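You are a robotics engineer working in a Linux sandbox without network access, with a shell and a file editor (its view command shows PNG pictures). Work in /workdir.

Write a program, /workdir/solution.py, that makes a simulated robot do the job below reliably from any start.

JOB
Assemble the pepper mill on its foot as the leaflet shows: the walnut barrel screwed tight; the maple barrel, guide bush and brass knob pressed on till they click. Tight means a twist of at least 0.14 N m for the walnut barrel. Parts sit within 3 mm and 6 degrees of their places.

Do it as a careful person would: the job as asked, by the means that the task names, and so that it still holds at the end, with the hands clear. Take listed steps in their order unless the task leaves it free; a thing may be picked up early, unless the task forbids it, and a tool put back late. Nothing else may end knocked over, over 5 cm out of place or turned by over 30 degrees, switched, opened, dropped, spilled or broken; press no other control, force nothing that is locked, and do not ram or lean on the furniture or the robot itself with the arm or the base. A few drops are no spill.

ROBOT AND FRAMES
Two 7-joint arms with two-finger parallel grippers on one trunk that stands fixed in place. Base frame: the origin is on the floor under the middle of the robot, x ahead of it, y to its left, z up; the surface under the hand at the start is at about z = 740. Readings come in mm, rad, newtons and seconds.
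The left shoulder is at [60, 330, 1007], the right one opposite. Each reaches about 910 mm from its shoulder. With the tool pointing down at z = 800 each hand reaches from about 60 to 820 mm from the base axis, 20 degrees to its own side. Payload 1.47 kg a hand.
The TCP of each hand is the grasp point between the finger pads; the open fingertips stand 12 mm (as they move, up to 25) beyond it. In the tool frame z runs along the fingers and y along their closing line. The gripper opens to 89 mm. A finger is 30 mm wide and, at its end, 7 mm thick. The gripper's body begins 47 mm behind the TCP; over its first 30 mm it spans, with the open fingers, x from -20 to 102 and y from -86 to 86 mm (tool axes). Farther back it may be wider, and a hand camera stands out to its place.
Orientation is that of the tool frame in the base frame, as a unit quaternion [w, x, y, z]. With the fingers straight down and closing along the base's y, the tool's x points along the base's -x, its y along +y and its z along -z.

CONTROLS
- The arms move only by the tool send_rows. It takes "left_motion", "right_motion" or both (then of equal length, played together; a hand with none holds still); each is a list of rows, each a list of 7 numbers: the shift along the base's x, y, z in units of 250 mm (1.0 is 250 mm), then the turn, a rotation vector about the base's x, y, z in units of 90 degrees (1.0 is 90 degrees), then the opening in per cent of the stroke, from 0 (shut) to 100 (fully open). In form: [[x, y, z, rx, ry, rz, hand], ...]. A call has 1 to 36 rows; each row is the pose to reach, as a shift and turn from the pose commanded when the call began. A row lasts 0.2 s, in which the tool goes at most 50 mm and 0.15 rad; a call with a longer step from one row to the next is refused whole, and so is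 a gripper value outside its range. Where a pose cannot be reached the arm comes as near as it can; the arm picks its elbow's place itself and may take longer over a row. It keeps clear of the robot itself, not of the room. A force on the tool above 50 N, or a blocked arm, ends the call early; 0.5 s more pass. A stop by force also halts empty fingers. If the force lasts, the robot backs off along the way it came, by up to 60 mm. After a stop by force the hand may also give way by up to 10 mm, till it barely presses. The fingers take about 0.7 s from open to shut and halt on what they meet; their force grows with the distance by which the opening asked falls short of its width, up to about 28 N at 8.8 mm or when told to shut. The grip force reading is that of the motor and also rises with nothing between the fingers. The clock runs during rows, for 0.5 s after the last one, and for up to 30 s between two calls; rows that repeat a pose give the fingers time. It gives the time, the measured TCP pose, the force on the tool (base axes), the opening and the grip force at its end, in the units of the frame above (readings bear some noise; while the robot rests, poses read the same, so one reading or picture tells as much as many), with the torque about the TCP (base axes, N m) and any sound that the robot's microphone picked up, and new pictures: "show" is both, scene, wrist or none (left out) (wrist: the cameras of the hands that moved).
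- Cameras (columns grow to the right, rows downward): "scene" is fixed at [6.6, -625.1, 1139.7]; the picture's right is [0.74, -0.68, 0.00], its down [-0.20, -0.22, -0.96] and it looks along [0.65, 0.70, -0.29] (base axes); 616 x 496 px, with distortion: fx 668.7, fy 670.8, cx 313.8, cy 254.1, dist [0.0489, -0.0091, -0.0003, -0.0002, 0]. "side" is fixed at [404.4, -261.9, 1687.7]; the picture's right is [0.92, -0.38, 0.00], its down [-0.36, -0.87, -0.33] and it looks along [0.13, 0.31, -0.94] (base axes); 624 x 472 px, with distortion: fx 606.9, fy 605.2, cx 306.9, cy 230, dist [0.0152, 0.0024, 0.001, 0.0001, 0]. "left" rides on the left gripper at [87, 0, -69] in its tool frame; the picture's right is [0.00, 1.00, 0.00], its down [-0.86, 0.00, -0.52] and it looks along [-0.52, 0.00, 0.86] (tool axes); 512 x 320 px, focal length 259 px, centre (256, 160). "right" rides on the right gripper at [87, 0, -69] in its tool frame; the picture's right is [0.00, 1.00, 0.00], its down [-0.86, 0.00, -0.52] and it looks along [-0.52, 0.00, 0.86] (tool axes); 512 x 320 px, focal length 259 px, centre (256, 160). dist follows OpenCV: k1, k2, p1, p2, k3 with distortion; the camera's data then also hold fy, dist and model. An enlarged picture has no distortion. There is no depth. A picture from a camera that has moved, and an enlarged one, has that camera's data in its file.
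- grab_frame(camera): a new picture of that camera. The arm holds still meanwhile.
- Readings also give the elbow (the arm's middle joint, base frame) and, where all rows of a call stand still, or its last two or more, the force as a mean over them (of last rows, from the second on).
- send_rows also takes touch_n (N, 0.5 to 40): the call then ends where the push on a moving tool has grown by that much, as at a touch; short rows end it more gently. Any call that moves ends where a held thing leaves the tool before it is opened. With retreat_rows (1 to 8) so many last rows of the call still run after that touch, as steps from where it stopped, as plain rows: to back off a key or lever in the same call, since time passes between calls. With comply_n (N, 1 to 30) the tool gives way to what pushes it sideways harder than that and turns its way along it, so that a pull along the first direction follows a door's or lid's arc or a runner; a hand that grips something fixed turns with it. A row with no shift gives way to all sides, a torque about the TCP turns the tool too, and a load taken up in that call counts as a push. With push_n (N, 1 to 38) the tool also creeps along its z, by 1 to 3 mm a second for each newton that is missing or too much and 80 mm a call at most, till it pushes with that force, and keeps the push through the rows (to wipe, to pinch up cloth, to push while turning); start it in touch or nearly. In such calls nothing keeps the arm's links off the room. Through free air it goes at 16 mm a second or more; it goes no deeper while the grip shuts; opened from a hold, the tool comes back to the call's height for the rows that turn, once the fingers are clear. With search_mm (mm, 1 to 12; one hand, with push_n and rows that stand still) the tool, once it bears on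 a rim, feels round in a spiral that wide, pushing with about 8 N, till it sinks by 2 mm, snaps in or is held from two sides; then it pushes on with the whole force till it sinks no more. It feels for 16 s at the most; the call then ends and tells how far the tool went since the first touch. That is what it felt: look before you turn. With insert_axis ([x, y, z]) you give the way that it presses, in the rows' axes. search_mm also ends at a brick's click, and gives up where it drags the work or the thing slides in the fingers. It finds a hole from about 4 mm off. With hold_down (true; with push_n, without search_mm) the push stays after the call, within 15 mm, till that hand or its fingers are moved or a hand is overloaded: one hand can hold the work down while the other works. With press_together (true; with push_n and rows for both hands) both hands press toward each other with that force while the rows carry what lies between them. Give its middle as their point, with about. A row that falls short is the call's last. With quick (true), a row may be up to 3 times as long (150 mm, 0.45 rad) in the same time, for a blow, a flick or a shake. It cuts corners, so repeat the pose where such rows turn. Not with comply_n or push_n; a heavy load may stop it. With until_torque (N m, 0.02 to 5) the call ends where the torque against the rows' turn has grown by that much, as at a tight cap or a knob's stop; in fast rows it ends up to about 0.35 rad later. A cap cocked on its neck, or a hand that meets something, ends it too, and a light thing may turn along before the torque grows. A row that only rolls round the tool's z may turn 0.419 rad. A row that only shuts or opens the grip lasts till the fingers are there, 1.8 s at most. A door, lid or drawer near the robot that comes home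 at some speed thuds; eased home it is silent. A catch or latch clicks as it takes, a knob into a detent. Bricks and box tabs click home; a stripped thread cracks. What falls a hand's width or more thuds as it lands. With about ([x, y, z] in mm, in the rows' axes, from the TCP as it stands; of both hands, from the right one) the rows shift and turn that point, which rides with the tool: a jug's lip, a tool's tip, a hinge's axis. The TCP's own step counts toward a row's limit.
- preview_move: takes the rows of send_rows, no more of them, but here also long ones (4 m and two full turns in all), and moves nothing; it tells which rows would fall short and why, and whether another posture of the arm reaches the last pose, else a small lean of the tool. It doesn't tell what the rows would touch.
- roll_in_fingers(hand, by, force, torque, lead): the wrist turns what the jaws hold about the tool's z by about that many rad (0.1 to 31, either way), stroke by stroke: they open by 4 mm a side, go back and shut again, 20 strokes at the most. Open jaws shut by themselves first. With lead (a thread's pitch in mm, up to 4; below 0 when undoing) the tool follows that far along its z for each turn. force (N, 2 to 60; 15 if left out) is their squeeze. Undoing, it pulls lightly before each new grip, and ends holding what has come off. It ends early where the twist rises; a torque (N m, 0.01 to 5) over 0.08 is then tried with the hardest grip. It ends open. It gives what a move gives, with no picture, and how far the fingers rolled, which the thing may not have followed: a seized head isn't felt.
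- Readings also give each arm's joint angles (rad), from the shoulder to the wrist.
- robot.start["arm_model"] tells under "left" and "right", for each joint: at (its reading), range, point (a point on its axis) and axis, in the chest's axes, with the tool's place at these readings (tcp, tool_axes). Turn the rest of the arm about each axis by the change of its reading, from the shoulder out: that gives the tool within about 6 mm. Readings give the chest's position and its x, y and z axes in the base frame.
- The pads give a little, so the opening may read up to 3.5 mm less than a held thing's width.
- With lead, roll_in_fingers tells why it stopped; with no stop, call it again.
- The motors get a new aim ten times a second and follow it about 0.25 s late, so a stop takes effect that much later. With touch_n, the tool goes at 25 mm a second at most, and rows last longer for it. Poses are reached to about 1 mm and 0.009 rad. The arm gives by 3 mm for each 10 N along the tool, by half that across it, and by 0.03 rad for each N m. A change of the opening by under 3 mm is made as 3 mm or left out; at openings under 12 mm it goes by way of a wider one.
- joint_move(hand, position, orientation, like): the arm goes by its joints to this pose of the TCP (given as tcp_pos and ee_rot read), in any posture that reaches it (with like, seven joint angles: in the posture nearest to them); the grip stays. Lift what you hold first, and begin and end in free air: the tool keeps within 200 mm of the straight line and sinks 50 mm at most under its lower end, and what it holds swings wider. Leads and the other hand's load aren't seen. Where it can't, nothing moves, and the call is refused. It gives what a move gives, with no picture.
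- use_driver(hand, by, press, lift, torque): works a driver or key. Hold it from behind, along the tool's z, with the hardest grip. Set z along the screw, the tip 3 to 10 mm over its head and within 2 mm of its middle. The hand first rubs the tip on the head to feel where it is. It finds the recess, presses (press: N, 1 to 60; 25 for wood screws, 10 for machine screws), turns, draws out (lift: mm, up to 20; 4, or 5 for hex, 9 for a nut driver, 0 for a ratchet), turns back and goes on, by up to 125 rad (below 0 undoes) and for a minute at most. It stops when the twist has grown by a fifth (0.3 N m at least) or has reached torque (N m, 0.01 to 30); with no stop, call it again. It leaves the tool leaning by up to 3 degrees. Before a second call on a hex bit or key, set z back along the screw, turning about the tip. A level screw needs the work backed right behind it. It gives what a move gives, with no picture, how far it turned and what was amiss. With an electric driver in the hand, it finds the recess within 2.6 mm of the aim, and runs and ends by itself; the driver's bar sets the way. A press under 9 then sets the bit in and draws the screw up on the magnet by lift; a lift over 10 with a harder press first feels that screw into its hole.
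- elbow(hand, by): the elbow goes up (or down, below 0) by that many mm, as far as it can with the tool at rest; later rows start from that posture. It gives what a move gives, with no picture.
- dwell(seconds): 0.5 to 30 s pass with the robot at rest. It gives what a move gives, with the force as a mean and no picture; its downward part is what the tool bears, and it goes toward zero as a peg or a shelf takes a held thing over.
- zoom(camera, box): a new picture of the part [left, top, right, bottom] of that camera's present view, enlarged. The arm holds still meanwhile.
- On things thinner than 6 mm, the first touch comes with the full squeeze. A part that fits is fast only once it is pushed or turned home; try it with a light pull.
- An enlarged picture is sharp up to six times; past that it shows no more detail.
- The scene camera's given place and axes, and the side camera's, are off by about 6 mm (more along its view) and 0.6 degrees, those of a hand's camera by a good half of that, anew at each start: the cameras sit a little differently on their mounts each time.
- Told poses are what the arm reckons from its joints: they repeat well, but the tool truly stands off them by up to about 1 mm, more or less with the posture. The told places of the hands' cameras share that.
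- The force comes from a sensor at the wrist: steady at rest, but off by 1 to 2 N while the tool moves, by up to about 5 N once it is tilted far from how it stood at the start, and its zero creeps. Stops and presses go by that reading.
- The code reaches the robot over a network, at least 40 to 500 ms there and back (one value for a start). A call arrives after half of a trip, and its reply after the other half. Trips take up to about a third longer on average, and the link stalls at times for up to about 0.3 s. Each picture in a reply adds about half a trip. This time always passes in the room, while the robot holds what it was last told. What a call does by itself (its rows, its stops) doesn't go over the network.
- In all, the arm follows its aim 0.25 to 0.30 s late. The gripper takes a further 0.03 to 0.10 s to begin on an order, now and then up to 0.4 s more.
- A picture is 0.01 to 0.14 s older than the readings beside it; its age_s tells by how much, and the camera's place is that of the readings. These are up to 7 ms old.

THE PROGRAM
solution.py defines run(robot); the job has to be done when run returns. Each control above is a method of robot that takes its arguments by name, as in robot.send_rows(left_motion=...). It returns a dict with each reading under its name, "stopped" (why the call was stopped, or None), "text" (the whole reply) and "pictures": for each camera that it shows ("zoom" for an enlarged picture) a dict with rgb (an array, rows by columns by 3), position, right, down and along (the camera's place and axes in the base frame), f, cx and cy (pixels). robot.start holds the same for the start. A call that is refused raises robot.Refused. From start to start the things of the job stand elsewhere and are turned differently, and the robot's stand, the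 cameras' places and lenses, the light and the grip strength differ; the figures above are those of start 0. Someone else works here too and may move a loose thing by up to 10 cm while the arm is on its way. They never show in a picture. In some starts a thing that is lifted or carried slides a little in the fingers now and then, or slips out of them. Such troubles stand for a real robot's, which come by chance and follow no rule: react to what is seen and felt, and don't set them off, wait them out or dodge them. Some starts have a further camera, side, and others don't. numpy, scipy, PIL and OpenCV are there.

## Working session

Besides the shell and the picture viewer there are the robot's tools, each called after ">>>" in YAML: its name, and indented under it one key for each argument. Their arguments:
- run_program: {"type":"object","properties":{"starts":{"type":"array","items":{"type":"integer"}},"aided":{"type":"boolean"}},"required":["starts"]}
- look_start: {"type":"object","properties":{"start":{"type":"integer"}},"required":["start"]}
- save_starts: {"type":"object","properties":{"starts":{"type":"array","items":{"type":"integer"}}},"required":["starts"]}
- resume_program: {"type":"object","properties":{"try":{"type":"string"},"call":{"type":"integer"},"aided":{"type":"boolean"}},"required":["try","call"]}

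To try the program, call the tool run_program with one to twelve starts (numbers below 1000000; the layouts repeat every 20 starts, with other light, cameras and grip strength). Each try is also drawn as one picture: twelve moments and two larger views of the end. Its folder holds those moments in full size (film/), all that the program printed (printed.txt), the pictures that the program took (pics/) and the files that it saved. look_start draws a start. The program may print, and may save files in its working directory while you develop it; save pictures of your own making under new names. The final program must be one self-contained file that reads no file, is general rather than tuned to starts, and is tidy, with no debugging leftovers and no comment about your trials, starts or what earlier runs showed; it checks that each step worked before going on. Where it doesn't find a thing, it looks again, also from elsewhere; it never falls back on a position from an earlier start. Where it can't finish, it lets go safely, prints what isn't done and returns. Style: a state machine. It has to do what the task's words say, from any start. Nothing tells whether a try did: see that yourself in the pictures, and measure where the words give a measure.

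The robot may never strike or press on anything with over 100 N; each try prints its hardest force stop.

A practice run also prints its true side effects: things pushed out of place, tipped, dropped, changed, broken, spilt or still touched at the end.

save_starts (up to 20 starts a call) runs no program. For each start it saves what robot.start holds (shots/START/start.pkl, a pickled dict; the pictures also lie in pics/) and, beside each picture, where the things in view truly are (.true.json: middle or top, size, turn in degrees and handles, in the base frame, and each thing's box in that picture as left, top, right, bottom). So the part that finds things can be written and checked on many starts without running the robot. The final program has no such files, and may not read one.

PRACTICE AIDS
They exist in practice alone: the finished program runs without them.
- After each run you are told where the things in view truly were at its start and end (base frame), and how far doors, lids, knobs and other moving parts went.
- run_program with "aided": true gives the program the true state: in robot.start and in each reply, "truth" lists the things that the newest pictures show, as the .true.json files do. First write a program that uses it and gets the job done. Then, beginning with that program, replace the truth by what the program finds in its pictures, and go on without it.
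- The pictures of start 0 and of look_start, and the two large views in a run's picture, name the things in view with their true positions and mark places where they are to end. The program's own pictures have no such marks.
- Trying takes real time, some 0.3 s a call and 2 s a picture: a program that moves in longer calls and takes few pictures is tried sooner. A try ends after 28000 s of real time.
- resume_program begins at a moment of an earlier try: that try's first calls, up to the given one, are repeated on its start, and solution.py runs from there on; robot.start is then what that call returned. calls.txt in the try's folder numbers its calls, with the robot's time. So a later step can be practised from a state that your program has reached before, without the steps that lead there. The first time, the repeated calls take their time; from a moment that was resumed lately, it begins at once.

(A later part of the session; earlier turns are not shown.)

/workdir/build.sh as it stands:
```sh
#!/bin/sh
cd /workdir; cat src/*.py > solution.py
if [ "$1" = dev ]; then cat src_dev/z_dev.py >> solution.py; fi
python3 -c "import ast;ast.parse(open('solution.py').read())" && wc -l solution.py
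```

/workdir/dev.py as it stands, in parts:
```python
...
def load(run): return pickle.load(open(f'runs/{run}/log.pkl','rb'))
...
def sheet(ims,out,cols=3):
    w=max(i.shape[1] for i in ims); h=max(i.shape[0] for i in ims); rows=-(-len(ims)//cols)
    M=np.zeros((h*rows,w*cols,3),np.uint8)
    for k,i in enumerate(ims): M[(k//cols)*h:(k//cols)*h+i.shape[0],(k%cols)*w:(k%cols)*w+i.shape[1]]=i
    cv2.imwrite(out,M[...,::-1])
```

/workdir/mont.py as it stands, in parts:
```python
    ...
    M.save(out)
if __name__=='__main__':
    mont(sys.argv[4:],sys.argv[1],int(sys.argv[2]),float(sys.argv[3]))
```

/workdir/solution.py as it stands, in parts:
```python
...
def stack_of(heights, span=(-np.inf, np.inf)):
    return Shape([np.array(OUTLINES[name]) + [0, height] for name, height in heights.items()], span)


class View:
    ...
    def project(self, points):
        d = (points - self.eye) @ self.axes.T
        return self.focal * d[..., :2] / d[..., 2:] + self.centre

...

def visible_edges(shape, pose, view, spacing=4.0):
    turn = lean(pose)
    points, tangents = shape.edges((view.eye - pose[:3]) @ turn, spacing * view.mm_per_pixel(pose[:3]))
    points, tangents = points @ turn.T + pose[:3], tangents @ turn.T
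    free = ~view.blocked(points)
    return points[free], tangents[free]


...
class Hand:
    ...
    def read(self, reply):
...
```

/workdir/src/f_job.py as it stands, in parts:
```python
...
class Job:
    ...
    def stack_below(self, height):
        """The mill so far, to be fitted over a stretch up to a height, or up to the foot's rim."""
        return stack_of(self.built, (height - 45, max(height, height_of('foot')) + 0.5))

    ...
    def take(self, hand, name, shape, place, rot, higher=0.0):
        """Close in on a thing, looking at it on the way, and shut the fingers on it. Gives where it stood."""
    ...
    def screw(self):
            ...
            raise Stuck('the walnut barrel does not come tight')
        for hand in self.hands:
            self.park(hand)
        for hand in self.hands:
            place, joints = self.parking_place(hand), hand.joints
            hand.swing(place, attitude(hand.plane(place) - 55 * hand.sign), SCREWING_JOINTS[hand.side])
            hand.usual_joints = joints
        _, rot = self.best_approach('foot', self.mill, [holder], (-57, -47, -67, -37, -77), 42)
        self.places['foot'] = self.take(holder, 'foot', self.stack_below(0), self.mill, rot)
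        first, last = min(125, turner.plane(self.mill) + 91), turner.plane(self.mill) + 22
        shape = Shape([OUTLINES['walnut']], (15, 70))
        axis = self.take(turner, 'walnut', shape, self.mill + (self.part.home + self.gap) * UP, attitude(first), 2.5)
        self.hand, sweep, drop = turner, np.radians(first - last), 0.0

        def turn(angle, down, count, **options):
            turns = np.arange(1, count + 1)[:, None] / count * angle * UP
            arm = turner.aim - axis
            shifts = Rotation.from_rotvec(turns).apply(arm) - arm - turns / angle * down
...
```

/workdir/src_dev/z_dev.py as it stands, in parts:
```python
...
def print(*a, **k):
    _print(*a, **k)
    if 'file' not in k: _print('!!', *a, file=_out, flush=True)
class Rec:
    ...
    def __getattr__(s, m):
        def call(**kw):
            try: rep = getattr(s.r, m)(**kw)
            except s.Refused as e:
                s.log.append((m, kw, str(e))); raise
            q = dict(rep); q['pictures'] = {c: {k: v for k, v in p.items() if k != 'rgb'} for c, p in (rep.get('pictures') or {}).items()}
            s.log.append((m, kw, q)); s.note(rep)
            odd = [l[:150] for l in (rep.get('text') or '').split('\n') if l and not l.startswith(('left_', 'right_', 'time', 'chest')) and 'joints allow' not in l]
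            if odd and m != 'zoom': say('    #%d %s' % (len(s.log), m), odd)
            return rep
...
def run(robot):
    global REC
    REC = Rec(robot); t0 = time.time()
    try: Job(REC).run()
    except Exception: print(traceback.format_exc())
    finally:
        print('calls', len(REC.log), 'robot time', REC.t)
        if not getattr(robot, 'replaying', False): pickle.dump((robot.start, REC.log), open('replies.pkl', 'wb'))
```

>>> run_program:
  starts: [1,2]
  aided: true

```text
start 1: the program ran to its end; ended at 135 s after 59 calls; force stops 0; side effects: mill shaft on the floor; picture: runs/015_start1/film.png
truly, at the start (base frame, mm): mill foot middle [560.0, 5.0, 766.0], turned -90.0 degrees; grinder shaft middle [610.0, 100.0, 830.0], turned -90.0 degrees; coil spring middle [435.0, 95.0, 761.0], turned -90.0 degrees; ring burr middle [435.0, 185.0, 765.0], turned -90.0 degrees; blue spring seat middle [525.0, 105.0, 758.0], turned -90.0 degrees; purple band middle [435.0, -95.0, 758.0], turned -90.0 degrees; domed mill head middle [540.0, -190.0, 771.0], turned -90.0 degrees; steel collar middle [515.0, -100.0, 758.0], turned -90.0 degrees; walnut barrel middle [605.0, -100.0, 788.0], turned -90.0 degrees; maple barrel middle [605.0, 190.0, 775.0], turned -90.0 degrees; guide bush middle [435.0, -185.0, 762.0], turned -90.0 degrees; brass knob middle [515.0, 190.0, 763.0], turned -90.0 degrees; assembly board middle [520.0, 5.0, 747.0], turned -90.0 degrees; yellow cloth middle [545.0, 460.0, 762.0], its own corners [[488.0, 520.0, 741.0], [439.0, 419.0, 744.0], [624.0, 459.0, 741.0], [588.0, 572.0, 741.0]], 24% lying open; leaflet middle [844.0, -21.0, 873.0], turned -84.0 degrees
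truly, at the end (base frame, mm): mill foot middle [560.0, 5.0, 766.0], turned -90.0 degrees; grinder shaft middle [258.0, 29.0, 46.0], turned 94.0 degrees; coil spring middle [435.0, 95.0, 761.0], turned -90.0 degrees; ring burr middle [435.0, 185.0, 765.0], turned -90.0 degrees; blue spring seat middle [525.0, 105.0, 758.0], turned -90.0 degrees; purple band middle [435.0, -95.0, 758.0], turned -90.0 degrees; domed mill head middle [540.0, -190.0, 771.0], turned -90.0 degrees; steel collar middle [515.0, -100.0, 758.0], turned -90.0 degrees; walnut barrel middle [605.0, -100.0, 788.0], turned -90.0 degrees; maple barrel middle [605.0, 190.0, 775.0], turned -90.0 degrees; guide bush middle [435.0, -185.0, 762.0], turned -90.0 degrees; brass knob middle [515.0, 190.0, 763.0], turned -90.0 degrees; yellow cloth middle [545.0, 460.0, 762.0], its own corners [[488.0, 520.0, 741.0], [439.0, 419.0, 744.0], [624.0, 459.0, 741.0], [588.0, 572.0, 741.0]], 24% lying open; assembly board middle [520.0, 5.0, 747.0], turned -90.0 degrees
Setback: the grinder shaft slipped out of the fingers
Setback: something is in the way of the left hand
Stuck: the grinder shaft cannot be found
Not done: grinder shaft, coil spring, ring burr, blue spring seat, walnut barrel, purple band, maple barrel, guide bush, domed head, steel collar, brass knob
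calls 59 robot time 135.1

start 2: the program ran to its end; ended at 617 s after 283 calls; force stops 0; side effects: none; picture: runs/015_start2/film.png
truly, at the start (base frame, mm): mill foot middle [610.0, 105.0, 766.0], turned -90.0 degrees; grinder shaft middle [660.0, 200.0, 830.0], turned -90.0 degrees; coil spring middle [485.0, 195.0, 761.0], turned -90.0 degrees; ring burr middle [485.0, 285.0, 765.0], turned -90.0 degrees; blue spring seat middle [575.0, 205.0, 758.0], turned -90.0 degrees; purple band middle [485.0, 5.0, 758.0], turned -90.0 degrees; domed mill head middle [590.0, -90.0, 771.0], turned -90.0 degrees; steel collar middle [565.0, 0.0, 758.0], turned -90.0 degrees; walnut barrel middle [655.0, 0.0, 788.0], turned -90.0 degrees; maple barrel middle [655.0, 290.0, 775.0], turned -90.0 degrees; guide bush middle [485.0, -85.0, 762.0], turned -90.0 degrees; brass knob middle [565.0, 290.0, 763.0], turned -90.0 degrees; assembly board middle [570.0, 105.0, 747.0], turned -90.0 degrees
truly, at the end (base frame, mm): mill foot middle [613.0, 102.0, 766.0], turned -90.0 degrees; grinder shaft middle [613.0, 102.0, 838.0], turned -101.0 degrees; coil spring middle [614.0, 102.0, 783.0], turned -92.0 degrees; ring burr middle [613.0, 102.0, 773.0], turned -112.0 degrees; blue spring seat middle [613.0, 102.0, 794.0], turned -88.0 degrees; purple band middle [485.0, 5.0, 758.0], turned -90.0 degrees; domed mill head middle [590.0, -90.0, 771.0], turned -90.0 degrees; steel collar middle [565.0, 0.0, 758.0], turned -90.0 degrees; walnut barrel middle [613.0, 102.0, 809.0], turned -83.0 degrees; maple barrel middle [655.0, 290.0, 775.0], turned -90.0 degrees; guide bush middle [485.0, -85.0, 762.0], turned -90.0 degrees; brass knob middle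 [565.0, 290.0, 763.0], turned -90.0 degrees; yellow cloth middle [595.0, 560.0, 762.0], its own corners [[538.0, 620.0, 741.0], [489.0, 519.0, 744.0], [674.0, 559.0, 741.0], [638.0, 672.0, 741.0]], 24% lying open; assembly board middle [570.0, 105.0, 747.0], turned -90.0 degrees
Setback: the ring burr is not where it should be
Setback: the mill foot is not where it should be
Setback: the mill foot is not where it should be
Setback: the mill foot is not where it should be
Setback: the mill foot is not where it should be
Setback: the mill foot is not where it should be
Setback: the mill foot is not where it should be
Setback: the mill foot is not where it should be
Not done: walnut barrel, purple band, maple barrel, guide bush, domed head, steel collar, brass knob
calls 283 robot time 616.8
```

```bash
cd /workdir && ls runs/015_start1; cut -c1-250 runs/015_start1/trace.txt
```

```text
calls.txt
film
film.png
pics
printed.txt
solution.py
trace.txt
== find_board shaft  #0 t=0
== find_fingers shaft  #2 t=0
  fingers [-2.28  1.07 -5.8 ] 0.43
  fingers [-2.38  1.06  4.7 ] 0.98
  fingers [-2.38  1.06  4.7 ] 0.98
  fingers [-0.83 -5.43 -0.96] 0.95
  fingers [-0.84 -5.43 -0.94] 0.95
  fingers [-0.84 -5.43 -0.95] 0.95
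== survey shaft  #8 t=13
  #10 survey {'head': (0.95, 542, -193), 'shaft': (0.88, 611, 98), 'foot': (0.82, 561, 3), 'bush': (0.8, 435, -186), 'band': (0.76, 435, -96), 'walnut': (0.73, 606, -102), 'collar': (0.78, 516, -102), 'coil': (0.6, 436, 93), 'seat': (0.52, 526, 103)}
  #13 survey {'band': (0.85, 432, -95), 'knob': (0.85, 514, 191), 'foot': (0.76, 558, 5), 'shaft': (0.81, 608, 100), 'collar': (0.78, 511, -100), 'burr': (0.74, 433, 186), 'maple': (0.7, 603, 190), 'walnut': (0.67, 601, -100), 'coil': (0.65, 433, 96)
== calibrate shaft  #13 t=26
  #16 see foot   [560.83   2.57 753.55] lean [-0.2 -0.2] d [-0.53 -0.93 -0.45] share 0.82 TRUE [560.0, 5.0] z[754.0, 778.0] t0
  #18 see foot   [559.9    3.09 754.15] lean [-0.3 -0.2] d [-1.46 -0.4   0.15] share 0.84 TRUE [560.0, 5.0] z[754.0, 778.0] t0
  #20 see foot   [561.1    3.62 753.02] lean [-0.2 -0.2] d [-0.26  0.13 -0.98] share 0.81 TRUE [560.0, 5.0] z[754.0, 778.0] t0
  #22 see foot   [560.09   3.68 753.85] lean [-0.2 -0.2] d [-1.27  0.19 -0.15] share 0.82 TRUE [560.0, 5.0] z[754.0, 778.0] t0
  #22 calibrate_turn right [559.55   5.   753.74] eye [0.63 4.49 0.69] turn [-0.34  0.16 -0.28]
  #25 see foot   [558.31   5.34 752.45] lean [-0.  0.] d [-1.24  0.34 -1.55] share 0.78 TRUE [560.0, 5.0] z[754.0, 778.0] t0
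  #27 see foot   [558.21   5.11 753.02] lean [-0.1  0.1] d [-1.34  0.11 -0.98] share 0.80 TRUE [560.0, 5.0] z[754.0, 778.0] t0
  #29 see foot   [559.24   6.07 753.12] lean [-0.  0.] d [-0.3   1.07 -0.88] share 0.78 TRUE [560.0, 5.0] z[754.0, 778.0] t0
  #31 see foot   [558.21   5.57 753.3 ] lean [-0. -0.] d [-1.34  0.56 -0.7 ] share 0.77 TRUE [560.0, 5.0] z[754.0, 778.0] t0
  #31 calibrate_turn left [558.88   5.53 753.97] eye [ 2.7  -1.41 -4.38] turn [ 0.06 -0.21 -0.29]
== pick shaft  #31 t=57
  #33 see shaft  [609.34 101.05 753.91] lean [-0.1  0.1] d [ 1.36  1.33 -0.09] share 0.88 TRUE [610.0, 100.0] z[747.0, 914.0] t0
        -> [609.26 101.01 753.99]
  #35 see shaft  [609.01 101.11 754.38] lean [-0.1  0.1] d [-0.25  0.09  0.39] share 0.83 TRUE [610.0, 100.0] z[747.0, 914.0] t0
        -> [609.1  101.08 754.25]
  #37 see shaft  [608.95 101.24 754.48] lean [0.1 0.2] d [-0.14  0.16  0.23] share 0.80 TRUE [610.0, 100.0] z[747.0, 914.0] t0
        -> [608.83 101.09 754.48]
  #38 sink left touched False pos [594.96  95.24 815.71] load  F [-0.5  0.2  0. ] op 23.9
  #39 grip left asked 0 opening 6.0 pos [594.96  95.24 815.71]
== carry shaft  #40 t=74
    #42 send_rows ['heard: thud']
!! Setback: the grinder shaft slipped out of the fingers
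== recover shaft  #42 t=79
== survey shaft  #42 t=79
    #43 send_rows ['stopped in row 1 (left hand): the held thing left the tool; the commanded pose is now the measured one']
!! Setback: something is in the way of the left hand
== recover shaft  #43 t=80
== survey shaft  #43 t=80
    #44 send_rows ['heard: thud']
  #45 survey {'band': (0.83, 433, -95), 'knob': (0.87, 514, 191), 'foot': (0.77, 559, 5), 'maple': (0.75, 603, 190), 'burr': (0.73, 433, 185), 'collar': (0.76, 513, -100), 'walnut': (0.65, 604, -100), 'coil': (0.62, 434, 96), 'seat': (0.52, 525, 105)
  #48 survey {'head': (0.94, 541, -191), 'foot': (0.8, 560, 5), 'bush': (0.8, 435, -185), 'band': (0.76, 434, -95), 'collar': (0.78, 515, -100), 'walnut': (0.71, 605, -100), 'coil': (0.66, 435, 95), 'seat': (0.56, 525, 106)}
  #50 survey {'head': (0.94, 541, -192), 'knob': (0.88, 515, 191), 'band': (0.82, 434, -95), 'walnut': (0.79, 605, -100), 'bush': (0.81, 434, -185), 'foot': (0.76, 559, 5), 'maple': (0.75, 605, 191), 'burr': (0.75, 435, 185), 'collar': (0.79, 515, -1
  #53 survey {'head': (0.92, 540, -192), 'band': (0.81, 434, -95), 'knob': (0.86, 514, 191), 'bush': (0.81, 434, -186), 'foot': (0.73, 559, 5), 'walnut': (0.71, 605, -100), 'collar': (0.76, 514, -100), 'maple': (0.7, 605, 191), 'burr': (0.71, 434, 18
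  #55 survey {'foot': (0.8, 560, 4), 'knob': (0.84, 515, 190), 'burr': (0.73, 434, 185), 'seat': (0.59, 525, 105), 'maple': (0.66, 611, 193), 'coil': (0.58, 434, 96), 'walnut': (0.46, 602, 193)}
  #58 survey {'head': (0.95, 542, -190), 'foot': (0.84, 561, 6), 'band': (0.82, 434, -95), 'walnut': (0.78, 605, -100), 'bush': (0.79, 435, -185), 'collar': (0.81, 514, -101), 'burr': (0.43, 505, -104)}
!! Stuck: the grinder shaft cannot be found
== give_up shaft  #58 t=128
== recover shaft  #58 t=128
== finish shaft  #58 t=128
!! Not done: grinder shaft, coil spring, ring burr, blue spring seat, walnut barrel, purple band, maple barrel, guide bush, domed head, steel collar, brass knob
!! calls 59 robot time 135.1
```

View /workdir/runs/015_start1/film.png

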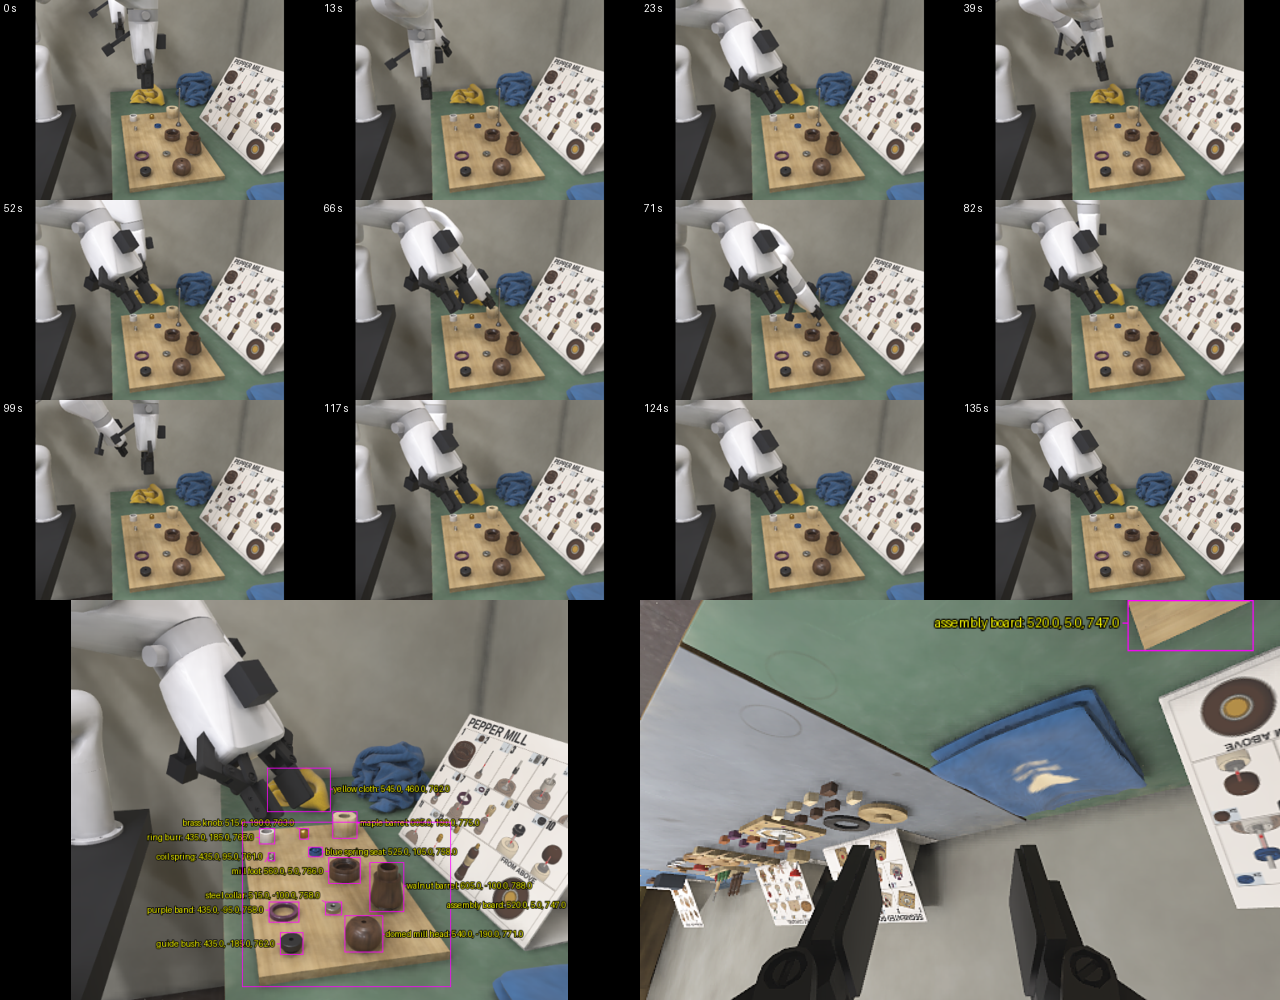

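```bash
cd /workdir && sed -i "s/if not getattr(robot, 'replaying', False): pickle/if type(robot).__name__ != 'Replay': pickle/" src_dev/z_dev.py && sed -n 36,46p runs/015_start1/calls.txt; grep -v "survey {" runs/015_start2/trace.txt | cut -c1-170 | sed -n 1,215p
```

```text
36 69.1 s send_rows
37 69.3 s zoom
38 70.7 s send_rows
39 72.4 s send_rows
40 73.5 s send_rows
41 76.2 s send_rows
42 78.9 s send_rows
43 79.7 s send_rows
44 82.2 s send_rows
45 82.3 s zoom
46 89.7 s send_rows
== find_board shaft  #0 t=0
== find_fingers shaft  #2 t=0
  fingers [0.37 1.25 0.7 ] 0.98
  fingers [0.36 1.25 0.7 ] 0.98
  fingers [0.36 1.25 0.71] 0.98
  fingers [ 0.58 -0.32 -2.69] 0.9
  fingers [ 0.58 -0.32 -2.68] 0.9
  fingers [-2.75 -1.89  1.34] 0.44
== survey shaft  #8 t=13
== calibrate shaft  #13 t=26
  #16 see foot   [611.92 105.61 754.35] lean [-0.1 -0.2] d [3.07 1.69 0.35] share 0.81 TRUE [610.0, 105.0] z[754.0, 778.0] t0
  #18 see foot   [611.6  105.37 754.11] lean [-0.1 -0.2] d [2.75 1.44 0.11] share 0.80 TRUE [610.0, 105.0] z[754.0, 778.0] t0
  #20 see foot   [610.99 106.19 753.32] lean [-0.1 -0.2] d [ 2.14  2.27 -0.68] share 0.80 TRUE [610.0, 105.0] z[754.0, 778.0] t0
  #22 see foot   [611.12 105.75 754.11] lean [-0.1 -0.3] d [2.27 1.82 0.11] share 0.79 TRUE [610.0, 105.0] z[754.0, 778.0] t0
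  #22 calibrate_turn right [609.71 106.33 753.83] eye [-1.06  0.39  2.18] turn [-0.2   0.34  0.24]
  #25 see foot   [608.63 104.69 753.43] lean [-0.  -0.1] d [-1.08 -1.64 -0.57] share 0.80 TRUE [610.0, 105.0] z[754.0, 778.0] t0
  #27 see foot   [608.71 103.87 753.82] lean [-0.1  0.1] d [-1.   -2.47 -0.18] share 0.80 TRUE [610.0, 105.0] z[754.0, 778.0] t0
  #29 see foot   [609.1  104.92 753.41] lean [-0.  0.] d [-0.61 -1.41 -0.59] share 0.81 TRUE [610.0, 105.0] z[754.0, 778.0] t0
  #31 see foot   [608.45 104.23 753.74] lean [-0.1 -0.1] d [-1.26 -2.1  -0.26] share 0.79 TRUE [610.0, 105.0] z[754.0, 778.0] t0
  #31 calibrate_turn left [608.46 103.7  754.36] eye [-0.28 -0.98 -0.63] turn [ 0.14 -0.05  0.04]
== pick shaft  #31 t=60
  #33 see shaft  [659.27 199.33 754.09] lean [-0.1  0.1] d [ 0.79 -0.08  0.09] share 0.91 TRUE [660.0, 200.0] z[747.0, 914.0] t0
        -> [659.34 199.38 754.02]
  #35 see shaft  [659.3  199.5  754.31] lean [-0.1  0. ] d [-0.04  0.12  0.29] share 0.86 TRUE [660.0, 200.0] z[747.0, 914.0] t0
        -> [659.24 199.41 754.27]
  #37 see shaft  [659.17 199.8  754.61] lean [-0.1  0.1] d [-0.08  0.39  0.34] share 0.85 TRUE [660.0, 200.0] z[747.0, 914.0] t0
        -> [658.8  199.37 754.68]
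  #38 sink left touched False pos [645.87 191.   816.96] load  F [-0.3 -0.3 -0.1] op 24.0
  #39 grip left asked 0 opening 6.0 pos [645.87 191.1  816.96]
== carry shaft  #40 t=78
  #43 see foot   [609.31 104.4  754.5 ] lean [-0.1  0. ] d [0.85 0.69 0.5 ] share 0.79 TRUE [610.0, 105.0] z[754.0, 778.0] t0
        -> [609.61 104.43 754.15]
  #45 see foot   [608.8  104.34 754.11] lean [-0.1  0. ] d [-0.81 -0.09 -0.04] share 0.78 TRUE [610.0, 105.0] z[754.0, 778.0] t0
        -> [609.07 104.38 754.25]
  #48 see shaft  [609.29 104.18 782.46] lean [-0.7  0.9] d [-0.42 -0.1   0.22] share 0.79 TRUE [611.0, 105.0] z[775.0, 942.0] t0
        -> [609.63 104.32 782.33]
  #48 see foot   [609.71 104.94 754.08] lean [ 0. -0.] d [ 0.64  0.56 -0.17] share 0.72 TRUE [610.0, 105.0] z[754.0, 778.0] t0
        -> [609.25 104.65 754.3 ]
  #50 see shaft  [609.06 104.67 776.36] lean [ 0.6 -0.7] d [-0.21 -0.08  0.26] share 0.72 TRUE [609.0, 104.0] z[768.0, 936.0] t1
        -> [609.27 104.75 776.27]
  #50 see foot   [609.37 105.3  753.94] lean [-0.  0.] d [ 0.12  0.64 -0.36] share 0.74 TRUE [610.0, 105.0] z[754.0, 778.0] t0
        -> [609.28 104.91 754.15]
  #52 see shaft  [609.13 104.98 776.3 ] lean [ 0.5 -0.7] d [0.06 0.05 0.05] share 0.74 TRUE [610.0, 105.0] z[768.0, 936.0] t1
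        -> [609.09 104.96 776.31]
  #52 see foot   [609.69 104.95 754.05] lean [-0. -0.] d [ 0.41  0.04 -0.11] share 0.73 TRUE [610.0, 105.0] z[754.0, 778.0] t0
        -> [609.36 104.91 754.14]
== lower shaft  #53 t=102
  #54 sink left touched False pos [595.7   99.31 825.98] load [609.6  105.24 763.97] F [-0.3 -0.3 -0.2] op 6.0
    #55 send_rows ["stopped in row 3 (left hand): the force on the tool changed by as much as was asked; the commanded pose now lies on the row's line, as far along as th
  #55 sink left touched True pos [595.8   99.01 824.88] load [609.7  104.93 762.87] F [-0.3 -0.3  0.2] op 6.0
      #56 press [595.8   99.01 824.88] aim [0. 0. 0.] F [-0.5 -0.3  0.2] T [ 0.03 -0.04  0.  ]
      #57 press [595.4   99.11 824.78] aim [-0.    0.07 -1.65] F [-0.2 -0.2  3.3] T [ 0.06 -0.07  0.  ]
      #58 press [595.7   98.91 824.78] aim [-0.33  0.35 -2.65] F [-1.9  0.4  5.6] T [ 0.09 -0.04  0.03]
      #59 press [595.6   99.01 824.68] aim [-0.63  0.49 -3.55] F [-1.3  0.1  6.6] T [ 0.11 -0.08  0.01]
      #60 press [595.7   99.01 824.68] aim [-1.    0.65 -4.55] F [-2.6 -0.3  8.5] T [ 0.12 -0.06  0.03]
  #61 push sunk 0.2 clicks 0
  #62 grip left asked 19 opening 18.8 pos [595.5   99.11 824.88]
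== check shaft  #63 t=119
  #64 see foot   [610.32 105.25 754.  ] lean [-0.1  0. ] d [ 0.95  0.35 -0.14] share 0.80 TRUE [611.0, 105.0] z[754.0, 778.0] t0
  #64 see shaft  [610.36 105.46 762.14] lean [ 0.2 -0.4] d [0.05 0.2  0.14] share 0.84 TRUE [611.0, 105.0] z[755.0, 922.0] t0
  #64 check 
== pick coil  #64 t=119
  #67 see coil   [486.03 195.32 753.77] lean [-0.   0.4] d [ 0.92  0.94 -0.23] share 0.72 TRUE [485.0, 195.0] z[754.0, 768.0] t0
        -> [485.84 195.22 753.99]
  #69 see coil   [485.79 195.65 753.57] lean [-0.1  0.1] d [-0.05  0.43 -0.41] share 0.52 TRUE [485.0, 195.0] z[754.0, 768.0] t0
        -> [485.9  195.58 753.61]
  #71 see coil   [488.63 197.75 753.88] lean [ 0.3 -0.8] d [2.73 2.17 0.26] share 0.49 TRUE [485.0, 195.0] z[754.0, 768.0] t0
        -> [484.52 195.24 754.84]
  #72 sink left touched False pos [479.17 192.64 786.29] load  F [-0.5 -0.6 -0.3] op 30.0
  #73 grip left asked 0 opening 11.5 pos [479.17 192.64 786.29]
== carry coil  #74 t=140
  #77 see foot   [611.51 105.12 922.03] lean [-0.  -0.3] d [ 1.2  -0.14  0.03] share 0.96 TRUE [611.0, 105.0] z[754.0, 778.0] t0
        -> [611.55 105.12 922.01]
  #79 see foot   [609.79 105.32 922.76] lean [-0.8  0.9] d [-1.76  0.2   0.75] share 0.81 TRUE [611.0, 105.0] z[754.0, 778.0] t0
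        -> [609.53 105.   923.09]
  #82 see coil   [608.84 105.13 936.36] lean [ 1.9 -0.8] d [-1.15  0.12  1.38] share 0.67 TRUE [611.0, 105.0] z[935.0, 949.0] t1
        -> [609.25 105.3  936.25]
  #82 see foot   [611.01 105.57 922.26] lean [ 0.2 -0.1] d [ 1.47  0.57 -0.83] share 0.91 TRUE [611.0, 105.0] z[754.0, 778.0] t0
        -> [609.56 104.99 923.09]
  #84 see coil   [609.01 104.78 929.13] lean [-0.3 -0.2] d [-0.47  0.2   0.16] share 0.64 TRUE [611.0, 105.0] z[927.0, 942.0] t3
        -> [609.33 104.89 929.03]
  #84 see foot   [611.2  105.32 922.27] lean [ 0.1 -0. ] d [ 1.64  0.33 -0.82] share 0.91 TRUE [611.0, 105.0] z[754.0, 778.0] t0
        -> [609.61 104.9  923.08]
== lower coil  #85 t=155
  #86 sink left touched False pos [605.84 103.37 947.78] load [610.08 105.04 917.54] F [-0.4 -0.4 -0.1] op 11.5
  #87 sink left touched False pos [605.84 103.27 817.78] load [610.06 104.99 787.54] F [-0.2 -0.6  0.1] op 11.5
    #88 send_rows ["stopped in row 9 (left hand): the force on the tool changed by as much as was asked; the commanded pose now lies on the row's line, as far along as th
  #88 sink left touched True pos [605.34 103.17 808.18] load [609.58 104.84 777.94] F [-0.4 -0.3  0.6] op 11.5
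      #89 press [605.44 103.17 808.18] aim [-0.1  0.   0. ] F [-0.3 -0.4 -0.1] T [ 0.05 -0.03  0.02]
      #90 press [605.44 103.07 808.08] aim [-0.5   0.27 -1.65] F [ 0.4 -0.4  3.3] T [ 0.08 -0.04  0.04]
      #91 press [605.44 103.07 808.08] aim [-0.63  0.4  -2.65] F [-0.3 -0.3  4.8] T [ 0.13 -0.05  0.05]
      #92 press [605.44 103.07 808.08] aim [-0.86  0.55 -3.65] F [-1.2  0.3  6.7] T [ 0.11 -0.05  0.03]
      #93 press [605.54 102.97 808.08] aim [-1.33  0.9  -4.65] F [-1.9  0.5  8.4] T [ 0.14 -0.04  0.02]
  #94 push sunk 0.1 clicks 0
  #95 grip left asked 25 opening 24.5 pos [605.44 103.07 808.08]
== check coil  #96 t=179
  #97 see foot   [610.62 104.66 754.29] lean [-0.1  0.1] d [ 0.3  -0.59  0.29] share 0.73 TRUE [611.0, 105.0] z[754.0, 778.0] t0
  #97 see coil   [611.06 104.32 777.05] lean [-0.3 -0.3] d [ 0.44 -0.35  0.76] share 0.72 TRUE [612.0, 104.0] z[776.0, 790.0] t0
  #97 check 
== pick burr  #97 t=179
  #100 see burr   [484.86 284.46 754.95] lean [-0.  0.] d [ 1.52 -0.5   0.95] share 0.81 TRUE [485.0, 285.0] z[754.0, 777.0] t0
        -> [485.43 284.92 754.24]
  #102 see burr   [484.64 284.54 755.1 ] lean [-0.1  0.1] d [-0.8  -0.38  0.86] share 0.83 TRUE [485.0, 285.0] z[754.0, 777.0] t0
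        -> [485.   284.76 754.77]
  #104 see burr   [484.14 282.74 754.47] lean [ 0.1 -0. ] d [-0.86 -2.02 -0.29] share 0.12 TRUE [516.0, 285.0] z[754.0, 777.0] t0
!! Setback: the ring burr is not where it should be
== recover burr  #104 t=195
  #105 grip left asked 62 opening 62.5 pos [478.71 280.22 802.06]
== survey burr  #106 t=198
== calibrate burr  #112 t=214
== pick burr  #112 t=214
  #115 see burr   [515.57 284.58 754.75] lean [-0.  0.] d [0.45 0.48 0.75] share 0.83 TRUE [516.0, 285.0] z[754.0, 777.0] t0
        -> [516.02 284.96 754.19]
  #117 see burr   [515.01 284.34 754.82] lean [-0.1  0.1] d [-1.01 -0.61  0.63] share 0.83 TRUE [516.0, 285.0] z[754.0, 777.0] t0
        -> [515.59 284.76 754.44]
  #119 see burr   [514.94 284.47 754.9 ] lean [-0.1  0.1] d [-0.65 -0.3   0.46] share 0.80 TRUE [516.0, 285.0] z[754.0, 777.0] t0
        -> [515.2  284.57 754.77]
  #120 sink left touched False pos [510.86 281.29 798.99] load  F [-0.4 -0.5 -0.1] op 49.5
  #121 grip left asked 0 opening 31.2 pos [511.36 282.09 799.19]
== carry burr  #122 t=238
  #125 see foot   [610.53 104.31 754.36] lean [-0.1  0. ] d [-1.49 -1.99  0.36] share 0.76 TRUE [611.0, 105.0] z[754.0, 778.0] t0
        -> [610.73 104.33 754.12]
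  #127 see foot   [610.25 104.38 754.11] lean [-0.1  0.1] d [-0.49  0.05 -0.01] share 0.72 TRUE [611.0, 105.0] z[754.0, 778.0] t0
        -> [610.36 104.33 754.24]
  #130 see burr   [610.67 104.92 781.3 ] lean [ 0.2 -0.2] d [0.29 0.72 0.27] share 0.72 TRUE [612.0, 105.0] z[780.0, 804.0] t1
        -> [610.4  104.76 781.37]
  #130 see foot   [610.56 104.93 754.55] lean [0.  0.1] d [0.19 0.6  0.31] share 0.66 TRUE [611.0, 105.0] z[754.0, 778.0] t0
        -> [610.25 104.65 754.62]
== lower burr  #131 t=258
    #132 send_rows ["stopped in row 10 (left hand): the force on the tool changed by as much as was asked; the commanded pose now lies on the row's line, as far along as 
  #132 sink left touched True pos [606.14 102.63 811.94] load [610.62 104.64 767.86] F [-0.1 -0.5 -0.2] op 30.8
      #133 press [606.14 102.63 811.94] aim [0. 0. 0.] F [-0.3 -0.3 -0.2] T [ 0.04 -0.03  0.01]
      #134 press [605.24 103.13 810.34] aim [ 0.5  -0.33 -0.15] F [-0.4 -0.5 -0.3] T [ 0.06 -0.05  0.02]
      #135 press [605.14 102.83 808.14] aim [ 0.53 -0.09  0.27] F [-0.2 -0.3 -0.1] T [ 0.03 -0.01  0.02]
  #136 push sunk 3.8 clicks 0
    #137 send_rows ["stopped in row 3 (left hand): the force on the tool changed by as much as was asked; the commanded pose now lies on the row's line, as far along as t
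  #137 sink left touched True pos [605.94 102.43 807.14] load [610.4  104.5  763.06] F [-0.4 -0.6  0.6] op 30.8
  #138 grip left asked 45 opening 45.2 pos [605.94 102.53 807.14]
== check burr  #139 t=272
  #140 see foot   [611.13 102.97 754.35] lean [-0.1  0.1] d [ 0.88 -1.68 -0.27] share 0.72 TRUE [612.0, 103.0] z[754.0, 778.0] t0
  #140 see burr   [611.01 102.98 762.64] lean [-0.2  0.2] d [-0.11  0.01  0.29] share 0.83 TRUE [612.0, 103.0] z[762.0, 785.0] t0
  #140 check 
== pick seat  #140 t=272
  #143 see seat   [574.81 204.58 754.12] lean [ 0.1 -0. ] d [0.43 0.81 0.12] share 0.88 TRUE [575.0, 205.0] z[754.0, 762.0] t0
        -> [574.9  204.61 754.03]
  #145 see seat   [574.47 205.06 754.6 ] lean [0.  0.1] d [-0.43  0.45  0.57] share 0.85 TRUE [575.0, 205.0] z[754.0, 762.0] t0
        -> [574.5  204.9  754.51]
  #147 see seat   [574.78 205.2  755.02] lean [-0.1  0.1] d [0.28 0.3  0.51] share 0.79 TRUE [575.0, 205.0] z[754.0, 762.0] t0
        -> [574.01 204.81 755.07]
  #148 sink left touched False pos [569.94 202.98 784.12] load  F [-0.3 -0.7  0. ] op 45.2
  #149 grip left asked 0 opening 26.8 pos [569.84 203.28 784.12]
== carry seat  #150 t=292
  #153 see foot   [613.3  103.08 921.74] lean [-0.1  0. ] d [ 2.17  0.12 -0.26] share 0.97 TRUE [612.0, 103.0] z[754.0, 778.0] t0
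        -> [612.93 103.06 921.96]
  #155 see foot   [611.31 102.92 922.67] lean [-0.7  0.7] d [-1.62 -0.15  0.71] share 0.82 TRUE [612.0, 103.0] z[754.0, 778.0] t0
        -> [611.47 102.99 922.68]
  #158 see seat   [612.75 103.77 934.5 ] lean [-0.3  0.4] d [ 1.27  0.64 -0.52] share 0.79 TRUE [613.0, 104.0] z[934.0, 942.0] t0
        -> [611.76 103.34 934.78]
  #158 see foot   [612.62 103.38 922.22] lean [ 0.2 -0.3] d [ 1.15  0.39 -0.47] share 0.91 TRUE [612.0, 103.0] z[754.0, 778.0] t0
        -> [611.49 102.96 922.74]
== lower seat  #159 t=305
  #160 sink left touched False pos [607.12 100.54 946.53] load [611.62 102.55 917.28] F [-0.2 -0.5  0. ] op 26.8
  #161 sink left touched False pos [607.12 100.84 829.83] load [611.62 102.85 800.58] F [-0.2 -0.4 -0.1] op 26.8
    #162 send_rows ["stopped in row 8 (left hand): the force on the tool changed by as much as was asked; the commanded pose now lies on the row's line, as far along as t
  #162 sink left touched True pos [607.32 100.64 820.13] load [611.82 102.65 790.88] F [-0.1 -0.4  0.6] op 26.8
  #163 grip left asked 41 opening 40.8 pos [607.32 100.64 820.13]
== check seat  #164 t=320
  #165 see foot   [610.89 103.03 754.71] lean [-0.1  0.2] d [-0.24  0.07  0.71] share 0.72 TRUE [612.0, 103.0] z[754.0, 778.0] t0
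  #165 see seat   [611.69 102.8  790.67] lean [-0.1  0.2] d [ 0.8  -0.23 -0.04] share 0.84 TRUE [613.0, 103.0] z[790.0, 798.0] t0
  #165 check 
== pick walnut  #165 t=320
  #168 see walnut [653.84  -0.34 753.9 ] lean [-0.1  0.2] d [-1.49 -1.07 -0.1 ] share 0.82 TRUE [655.0, 0.0] z[754.0, 823.0] t0
        -> [653.78  -0.35 753.96]
  #170 see walnut [653.96  -0.44 754.45] lean [-0.1  0.2] d [ 0.18 -0.08  0.5 ] share 0.84 TRUE [655.0, 0.0] z[754.0, 823.0] t0
        -> [653.88  -0.41 754.29]
  #172 see walnut [654.36   0.07 754.62] lean [-0.1  0.2] d [0.47 0.48 0.33] share 0.79 TRUE [655.0, 0.0] z[754.0, 823.0] t0
        -> [653.85  -0.23 754.62]
  #173 sink left touched False pos [648.09  -1.57 837.38] load  F [ 0.  -0.4 -0.2] op 52.0
  #174 grip left asked 0 opening 32.8 pos [648.09  -1.67 837.18]
== carry walnut  #175 t=338
  #178 see foot   [610.77 102.57 754.36] lean [-0.2  0.2] d [-0.12 -0.47  0.36] share 0.75 TRUE [612.0, 103.0] z[754.0, 778.0] t0
        -> [610.98 102.58 754.1 ]
  #180 see foot   [610.97 102.87 754.53] lean [-0.2  0.2] d [-0.    0.28  0.42] share 0.72 TRUE [612.0, 103.0] z[754.0, 778.0] t0
        -> [610.91 102.73 754.36]
  #183 see walnut [611.88 103.4  798.44] lean [-0.1  0.3] d [0.44 0.47 0.19] share 0.73 TRUE [613.0, 103.0] z[798.0, 867.0] t0
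        -> [611.64 103.27 798.52]
  #183 see foot   [611.26 103.19 754.62] lean [-0.1  0.1] d [0.34 0.47 0.27] share 0.76 TRUE [612.0, 103.0] z[754.0, 778.0] t0
        -> [611.06 103.   754.61]
== lower walnut  #184 t=359
  #185 sink left touched False pos [604.64  99.95 863.1 ] load [611.16 102.36 780.87] F [-0.2 -0.7 -0.4] op 32.8
    #186 send_rows ["stopped in row 6 (left hand): the force on the tool changed by as much as was asked; the commanded pose now lies on the row's line, as far along as t
  #186 sink left touched True pos [604.94 100.65 858.3 ] load [611.43 103.22 776.07] F [-0.1 -0.3 -1.4] op 32.8
      #187 press [605.14 100.55 858.7 ] aim [-0.2  0.1 -0.4] F [-0.1 -0.3 -1.5] T [0.03 0.   0.01]
      #188 press [604.04 100.85 857.2 ] aim [ 0.5  -0.03 -0.65] F [ 0.  -0.4 -1.7] T [0.05 0.   0.02]
      #189 press [604.24 100.65 857.  ] aim [ 0.34  0.21 -2.25] F [ 0.4 -0.3  2.5] T [0.08 0.07 0.03]
      #190 press [604.44 100.55 856.9 ] aim [ 0.34  0.37 -3.15] F [-0.1 -0.2  3.9] T [0.11 0.12 0.03]
      #191 press [604.54 100.55 856.9 ] aim [ 0.29  0.48 -4.15] F [-0.8  0.2  5.8] T [0.14 0.17 0.04]
  #192 push sunk 1.8 clicks 0
  #193 sink left touched False pos [605.64 100.35 857.  ] load [611.96 102.72 774.75] F [-0.4 -0.1  0.9] op 32.8
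  #194 grip left asked 47 opening 47.2 pos [604.14  99.65 854.8 ]
== check walnut  #195 t=379
  #196 see foot   [612.06 102.55 754.66] lean [ 0.  -0.1] d [ 1.01 -0.45  0.05] share 0.75 TRUE [613.0, 102.0] z[754.0, 778.0] t0
  #196 see walnut [611.52 102.37 774.75] lean [-0.2  0.3] d [-0.54 -0.19  5.09] share 0.89 TRUE [613.0, 102.0] z[774.0, 843.0] t0
  #196 check 
== screw walnut  #196 t=379
  #202 see foot   [610.99 101.93 754.75] lean [0.3 0.2] d [-1.08 -0.62  0.75] share 0.50 TRUE [613.0, 102.0] z[754.0, 778.0] t0
        -> [611.07 101.47 754.31]
  #204 see foot   [611.6  102.51 754.96] lean [0.  0.4] d [0.53 1.03 0.65] share 0.43 TRUE [613.0, 102.0] z[754.0, 778.0] t0
!! Setback: the mill foot is not where it should be
== recover walnut  #204 t=404
  #205 grip left asked 88 opening 88.0 pos [600.11 162.37 833.98]
== survey walnut  #206 t=408
== calibrate walnut  #215 t=436
== return_to_mill walnut  #215 t=436
== check walnut  #218 t=449
```

```bash
cd /workdir && python3 - <<'E'
s=open('src/f_job.py').read()
s=s.replace("""        self.places['foot'] = self.take(holder, 'foot', self.stack_below(0), self.mill, rot)
""","""        shape = stack_of({**self.built, 'walnut': self.part.home + self.gap}, (0, 60))
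        self.places['foot'] = self.take(holder, 'foot', shape, self.mill, rot)
""")
open('src/f_job.py','w').write(s)
E
./build.sh dev
cat > replay.py <<'E'
"""replay.py RUN [first last]: re-runs solution code on recorded replies, draws the fits to tmp/fit/"""
import sys,os,pickle,glob,shutil,numpy as np,cv2
from PIL import Image
class Done(BaseException): pass
class Replay:
    class Refused(Exception): pass
    def __init__(s,run,last):
        s.dir=f'/workdir/runs/{run}'; s.start,s.log=pickle.load(open(s.dir+'/replies.pkl','rb')); s.i=0; s.last=last
    def __getattr__(s,m):
        def call(**kw):
            if s.i>=min(len(s.log),s.last): raise Done
            mm,k,rep=s.log[s.i]
            if mm!=m: print('diverged at',s.i+1,m,mm); raise Done
            s.i+=1
            if isinstance(rep,str): raise s.Refused(rep)
            rep=dict(rep); rep['pictures']={c:dict(p,rgb=np.array(Image.open(f'{s.dir}/pics/{s.i:03d}_{c}.png').convert('RGB'))) for c,p in rep['pictures'].items()}
            return rep
        return call
def replay(run,first=0,last=10**6,own=False,hook=None):
    os.makedirs('/workdir/tmp/fit',exist_ok=True); os.chdir('/workdir/tmp')
    G={}
    src=''.join(open(f).read() for f in sorted(glob.glob('/workdir/src/*.py')))+open('/workdir/src_dev/z_dev.py').read() if own else open(f'/workdir/runs/{run}/solution.py').read()
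    exec(compile(src,'sol','exec'),G); R=Replay(run,last); ims={}
    def draw(name,shape,view,mean,pose,share):
        if hook: hook(R.i,name,shape,view,mean,pose,share,G)
        if R.i<first: return
        if R.i not in ims:
            rgb=np.clip(np.exp(view.image)-40,0,255); ims[R.i]=[cv2.resize((255*(rgb/255.)**.7).astype(np.uint8),None,fx=1.25,fy=1.25,interpolation=cv2.INTER_CUBIC),'']
        im=ims[R.i][0]; ims[R.i][1]+=' %s %.2f'%(name,share)
        for u,w in (view.project(G['visible_edges'](shape,pose,view,7.)[0])+.5)*1.25-.5:
            if 0<=u<im.shape[1] and 0<=w<im.shape[0]: cv2.circle(im,(int(u*16),int(w*16)),13,(0,255,0) if name!='foot' else (255,0,255),-1,cv2.LINE_AA,4)
    G['HOOK'].append(draw)
    try: G['run'](R)
    except Done: pass
    for i,(im,t) in ims.items():
        im=np.ascontiguousarray(im[::-1,::-1]); cv2.putText(im,'#%d%s'%(i,t),(4,16),0,.55,(255,255,0),1,cv2.LINE_AA); cv2.imwrite(f'/workdir/tmp/fit/{run}_{i}.png',im[...,::-1])
    return G
if __name__=='__main__':
    run=sys.argv[1]; want=[int(a) for a in sys.argv[2:]]
    if not all(os.path.exists(f'/workdir/tmp/fit/{run}_{i}.png') for i in want): replay(run,0,max(want)+1)
    from dev import sheet
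    sheet([cv2.imread(f'/workdir/tmp/fit/{run}_{i}.png')[...,::-1] for i in want if os.path.exists(f'/workdir/tmp/fit/{run}_{i}.png')],'/workdir/tmp/s.png',2 if len(want)<7 else 3)
E
```

```text
1198 solution.py
```

>>> run_program:
  starts: [1,2]
  aided: true

```text
start 1: the program ran to its end; ended at 333 s after 151 calls; force stops 0; side effects: none; picture: runs/016_start1/film.png
truly, at the start (base frame, mm): mill foot middle [560.0, 5.0, 766.0], turned -90.0 degrees; grinder shaft middle [610.0, 100.0, 830.0], turned -90.0 degrees; coil spring middle [435.0, 95.0, 761.0], turned -90.0 degrees; ring burr middle [435.0, 185.0, 765.0], turned -90.0 degrees; blue spring seat middle [525.0, 105.0, 758.0], turned -90.0 degrees; purple band middle [435.0, -95.0, 758.0], turned -90.0 degrees; domed mill head middle [540.0, -190.0, 771.0], turned -90.0 degrees; steel collar middle [515.0, -100.0, 758.0], turned -90.0 degrees; walnut barrel middle [605.0, -100.0, 788.0], turned -90.0 degrees; maple barrel middle [605.0, 190.0, 775.0], turned -90.0 degrees; guide bush middle [435.0, -185.0, 762.0], turned -90.0 degrees; brass knob middle [515.0, 190.0, 763.0], turned -90.0 degrees; assembly board middle [520.0, 5.0, 747.0], turned -90.0 degrees; yellow cloth middle [545.0, 460.0, 762.0], its own corners [[488.0, 520.0, 741.0], [439.0, 419.0, 744.0], [624.0, 459.0, 741.0], [588.0, 572.0, 741.0]], 24% lying open; leaflet middle [844.0, -21.0, 873.0], turned -84.0 degrees
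truly, at the end (base frame, mm): mill foot middle [561.0, 5.0, 766.0], turned -90.0 degrees; grinder shaft middle [561.0, 5.0, 838.0], turned -100.0 degrees; coil spring middle [435.0, 95.0, 761.0], turned -90.0 degrees; ring burr middle [435.0, 185.0, 765.0], turned -90.0 degrees; blue spring seat middle [525.0, 105.0, 758.0], turned -90.0 degrees; purple band middle [435.0, -95.0, 758.0], turned -90.0 degrees; domed mill head middle [540.0, -190.0, 771.0], turned -90.0 degrees; steel collar middle [515.0, -100.0, 758.0], turned -90.0 degrees; walnut barrel middle [605.0, -100.0, 788.0], turned -90.0 degrees; maple barrel middle [605.0, 190.0, 775.0], turned -90.0 degrees; guide bush middle [435.0, -185.0, 762.0], turned -90.0 degrees; brass knob middle [515.0, 190.0, 763.0], turned -90.0 degrees; yellow cloth middle [545.0, 460.0, 762.0], its own corners [[488.0, 520.0, 741.0], [439.0, 419.0, 744.0], [624.0, 459.0, 741.0], [588.0, 572.0, 741.0]], 24% lying open; assembly board middle [520.0, 5.0, 747.0], turned -90.0 degrees
Setback: the coil spring is not where it should be
Setback: the coil spring is not where it should be
Setback: the coil spring is not where it should be
Setback: the coil spring is not where it should be
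Setback: the coil spring is not where it should be
Setback: the coil spring is not where it should be
Setback: the coil spring is not where it should be
Not done: coil spring, ring burr, blue spring seat, walnut barrel, purple band, maple barrel, guide bush, domed head, steel collar, brass knob
calls 151 robot time 332.8

start 2: the program ran to its end; ended at 549 s after 255 calls; force stops 0; side effects: none; picture: runs/016_start2/film.png
truly, at the start (base frame, mm): mill foot middle [610.0, 105.0, 766.0], turned -90.0 degrees; grinder shaft middle [660.0, 200.0, 830.0], turned -90.0 degrees; coil spring middle [485.0, 195.0, 761.0], turned -90.0 degrees; ring burr middle [485.0, 285.0, 765.0], turned -90.0 degrees; blue spring seat middle [575.0, 205.0, 758.0], turned -90.0 degrees; purple band middle [485.0, 5.0, 758.0], turned -90.0 degrees; domed mill head middle [590.0, -90.0, 771.0], turned -90.0 degrees; steel collar middle [565.0, 0.0, 758.0], turned -90.0 degrees; walnut barrel middle [655.0, 0.0, 788.0], turned -90.0 degrees; maple barrel middle [655.0, 290.0, 775.0], turned -90.0 degrees; guide bush middle [485.0, -85.0, 762.0], turned -90.0 degrees; brass knob middle [565.0, 290.0, 763.0], turned -90.0 degrees; assembly board middle [570.0, 105.0, 747.0], turned -90.0 degrees
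truly, at the end (base frame, mm): mill foot middle [608.0, 102.0, 766.0], turned -90.0 degrees; grinder shaft middle [609.0, 103.0, 838.0], turned -100.0 degrees; coil spring middle [609.0, 102.0, 783.0], turned -93.0 degrees; ring burr middle [608.0, 103.0, 773.0], turned -110.0 degrees; blue spring seat middle [609.0, 103.0, 794.0], turned -82.0 degrees; purple band middle [485.0, 5.0, 758.0], turned -90.0 degrees; domed mill head middle [590.0, -90.0, 771.0], turned -90.0 degrees; steel collar middle [565.0, 0.0, 758.0], turned -90.0 degrees; walnut barrel middle [608.0, 102.0, 809.0], turned -84.0 degrees; maple barrel middle [655.0, 290.0, 775.0], turned -90.0 degrees; guide bush middle [485.0, -85.0, 762.0], turned -90.0 degrees; brass knob middle [565.0, 290.0, 763.0], turned -90.0 degrees; yellow cloth middle [595.0, 560.0, 762.0], its own corners [[538.0, 620.0, 741.0], [489.0, 519.0, 744.0], [674.0, 559.0, 741.0], [638.0, 672.0, 741.0]], 24% lying open; assembly board middle [570.0, 105.0, 747.0], turned -90.0 degrees
Setback: the ring burr is not where it should be
Setback: the right hand cannot reach its place
Setback: the right hand cannot reach its place
Setback: the right hand cannot reach its place
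Stuck: the walnut barrel does not come tight
Not done: walnut barrel, purple band, maple barrel, guide bush, domed head, steel collar, brass knob
calls 255 robot time 549.3
```

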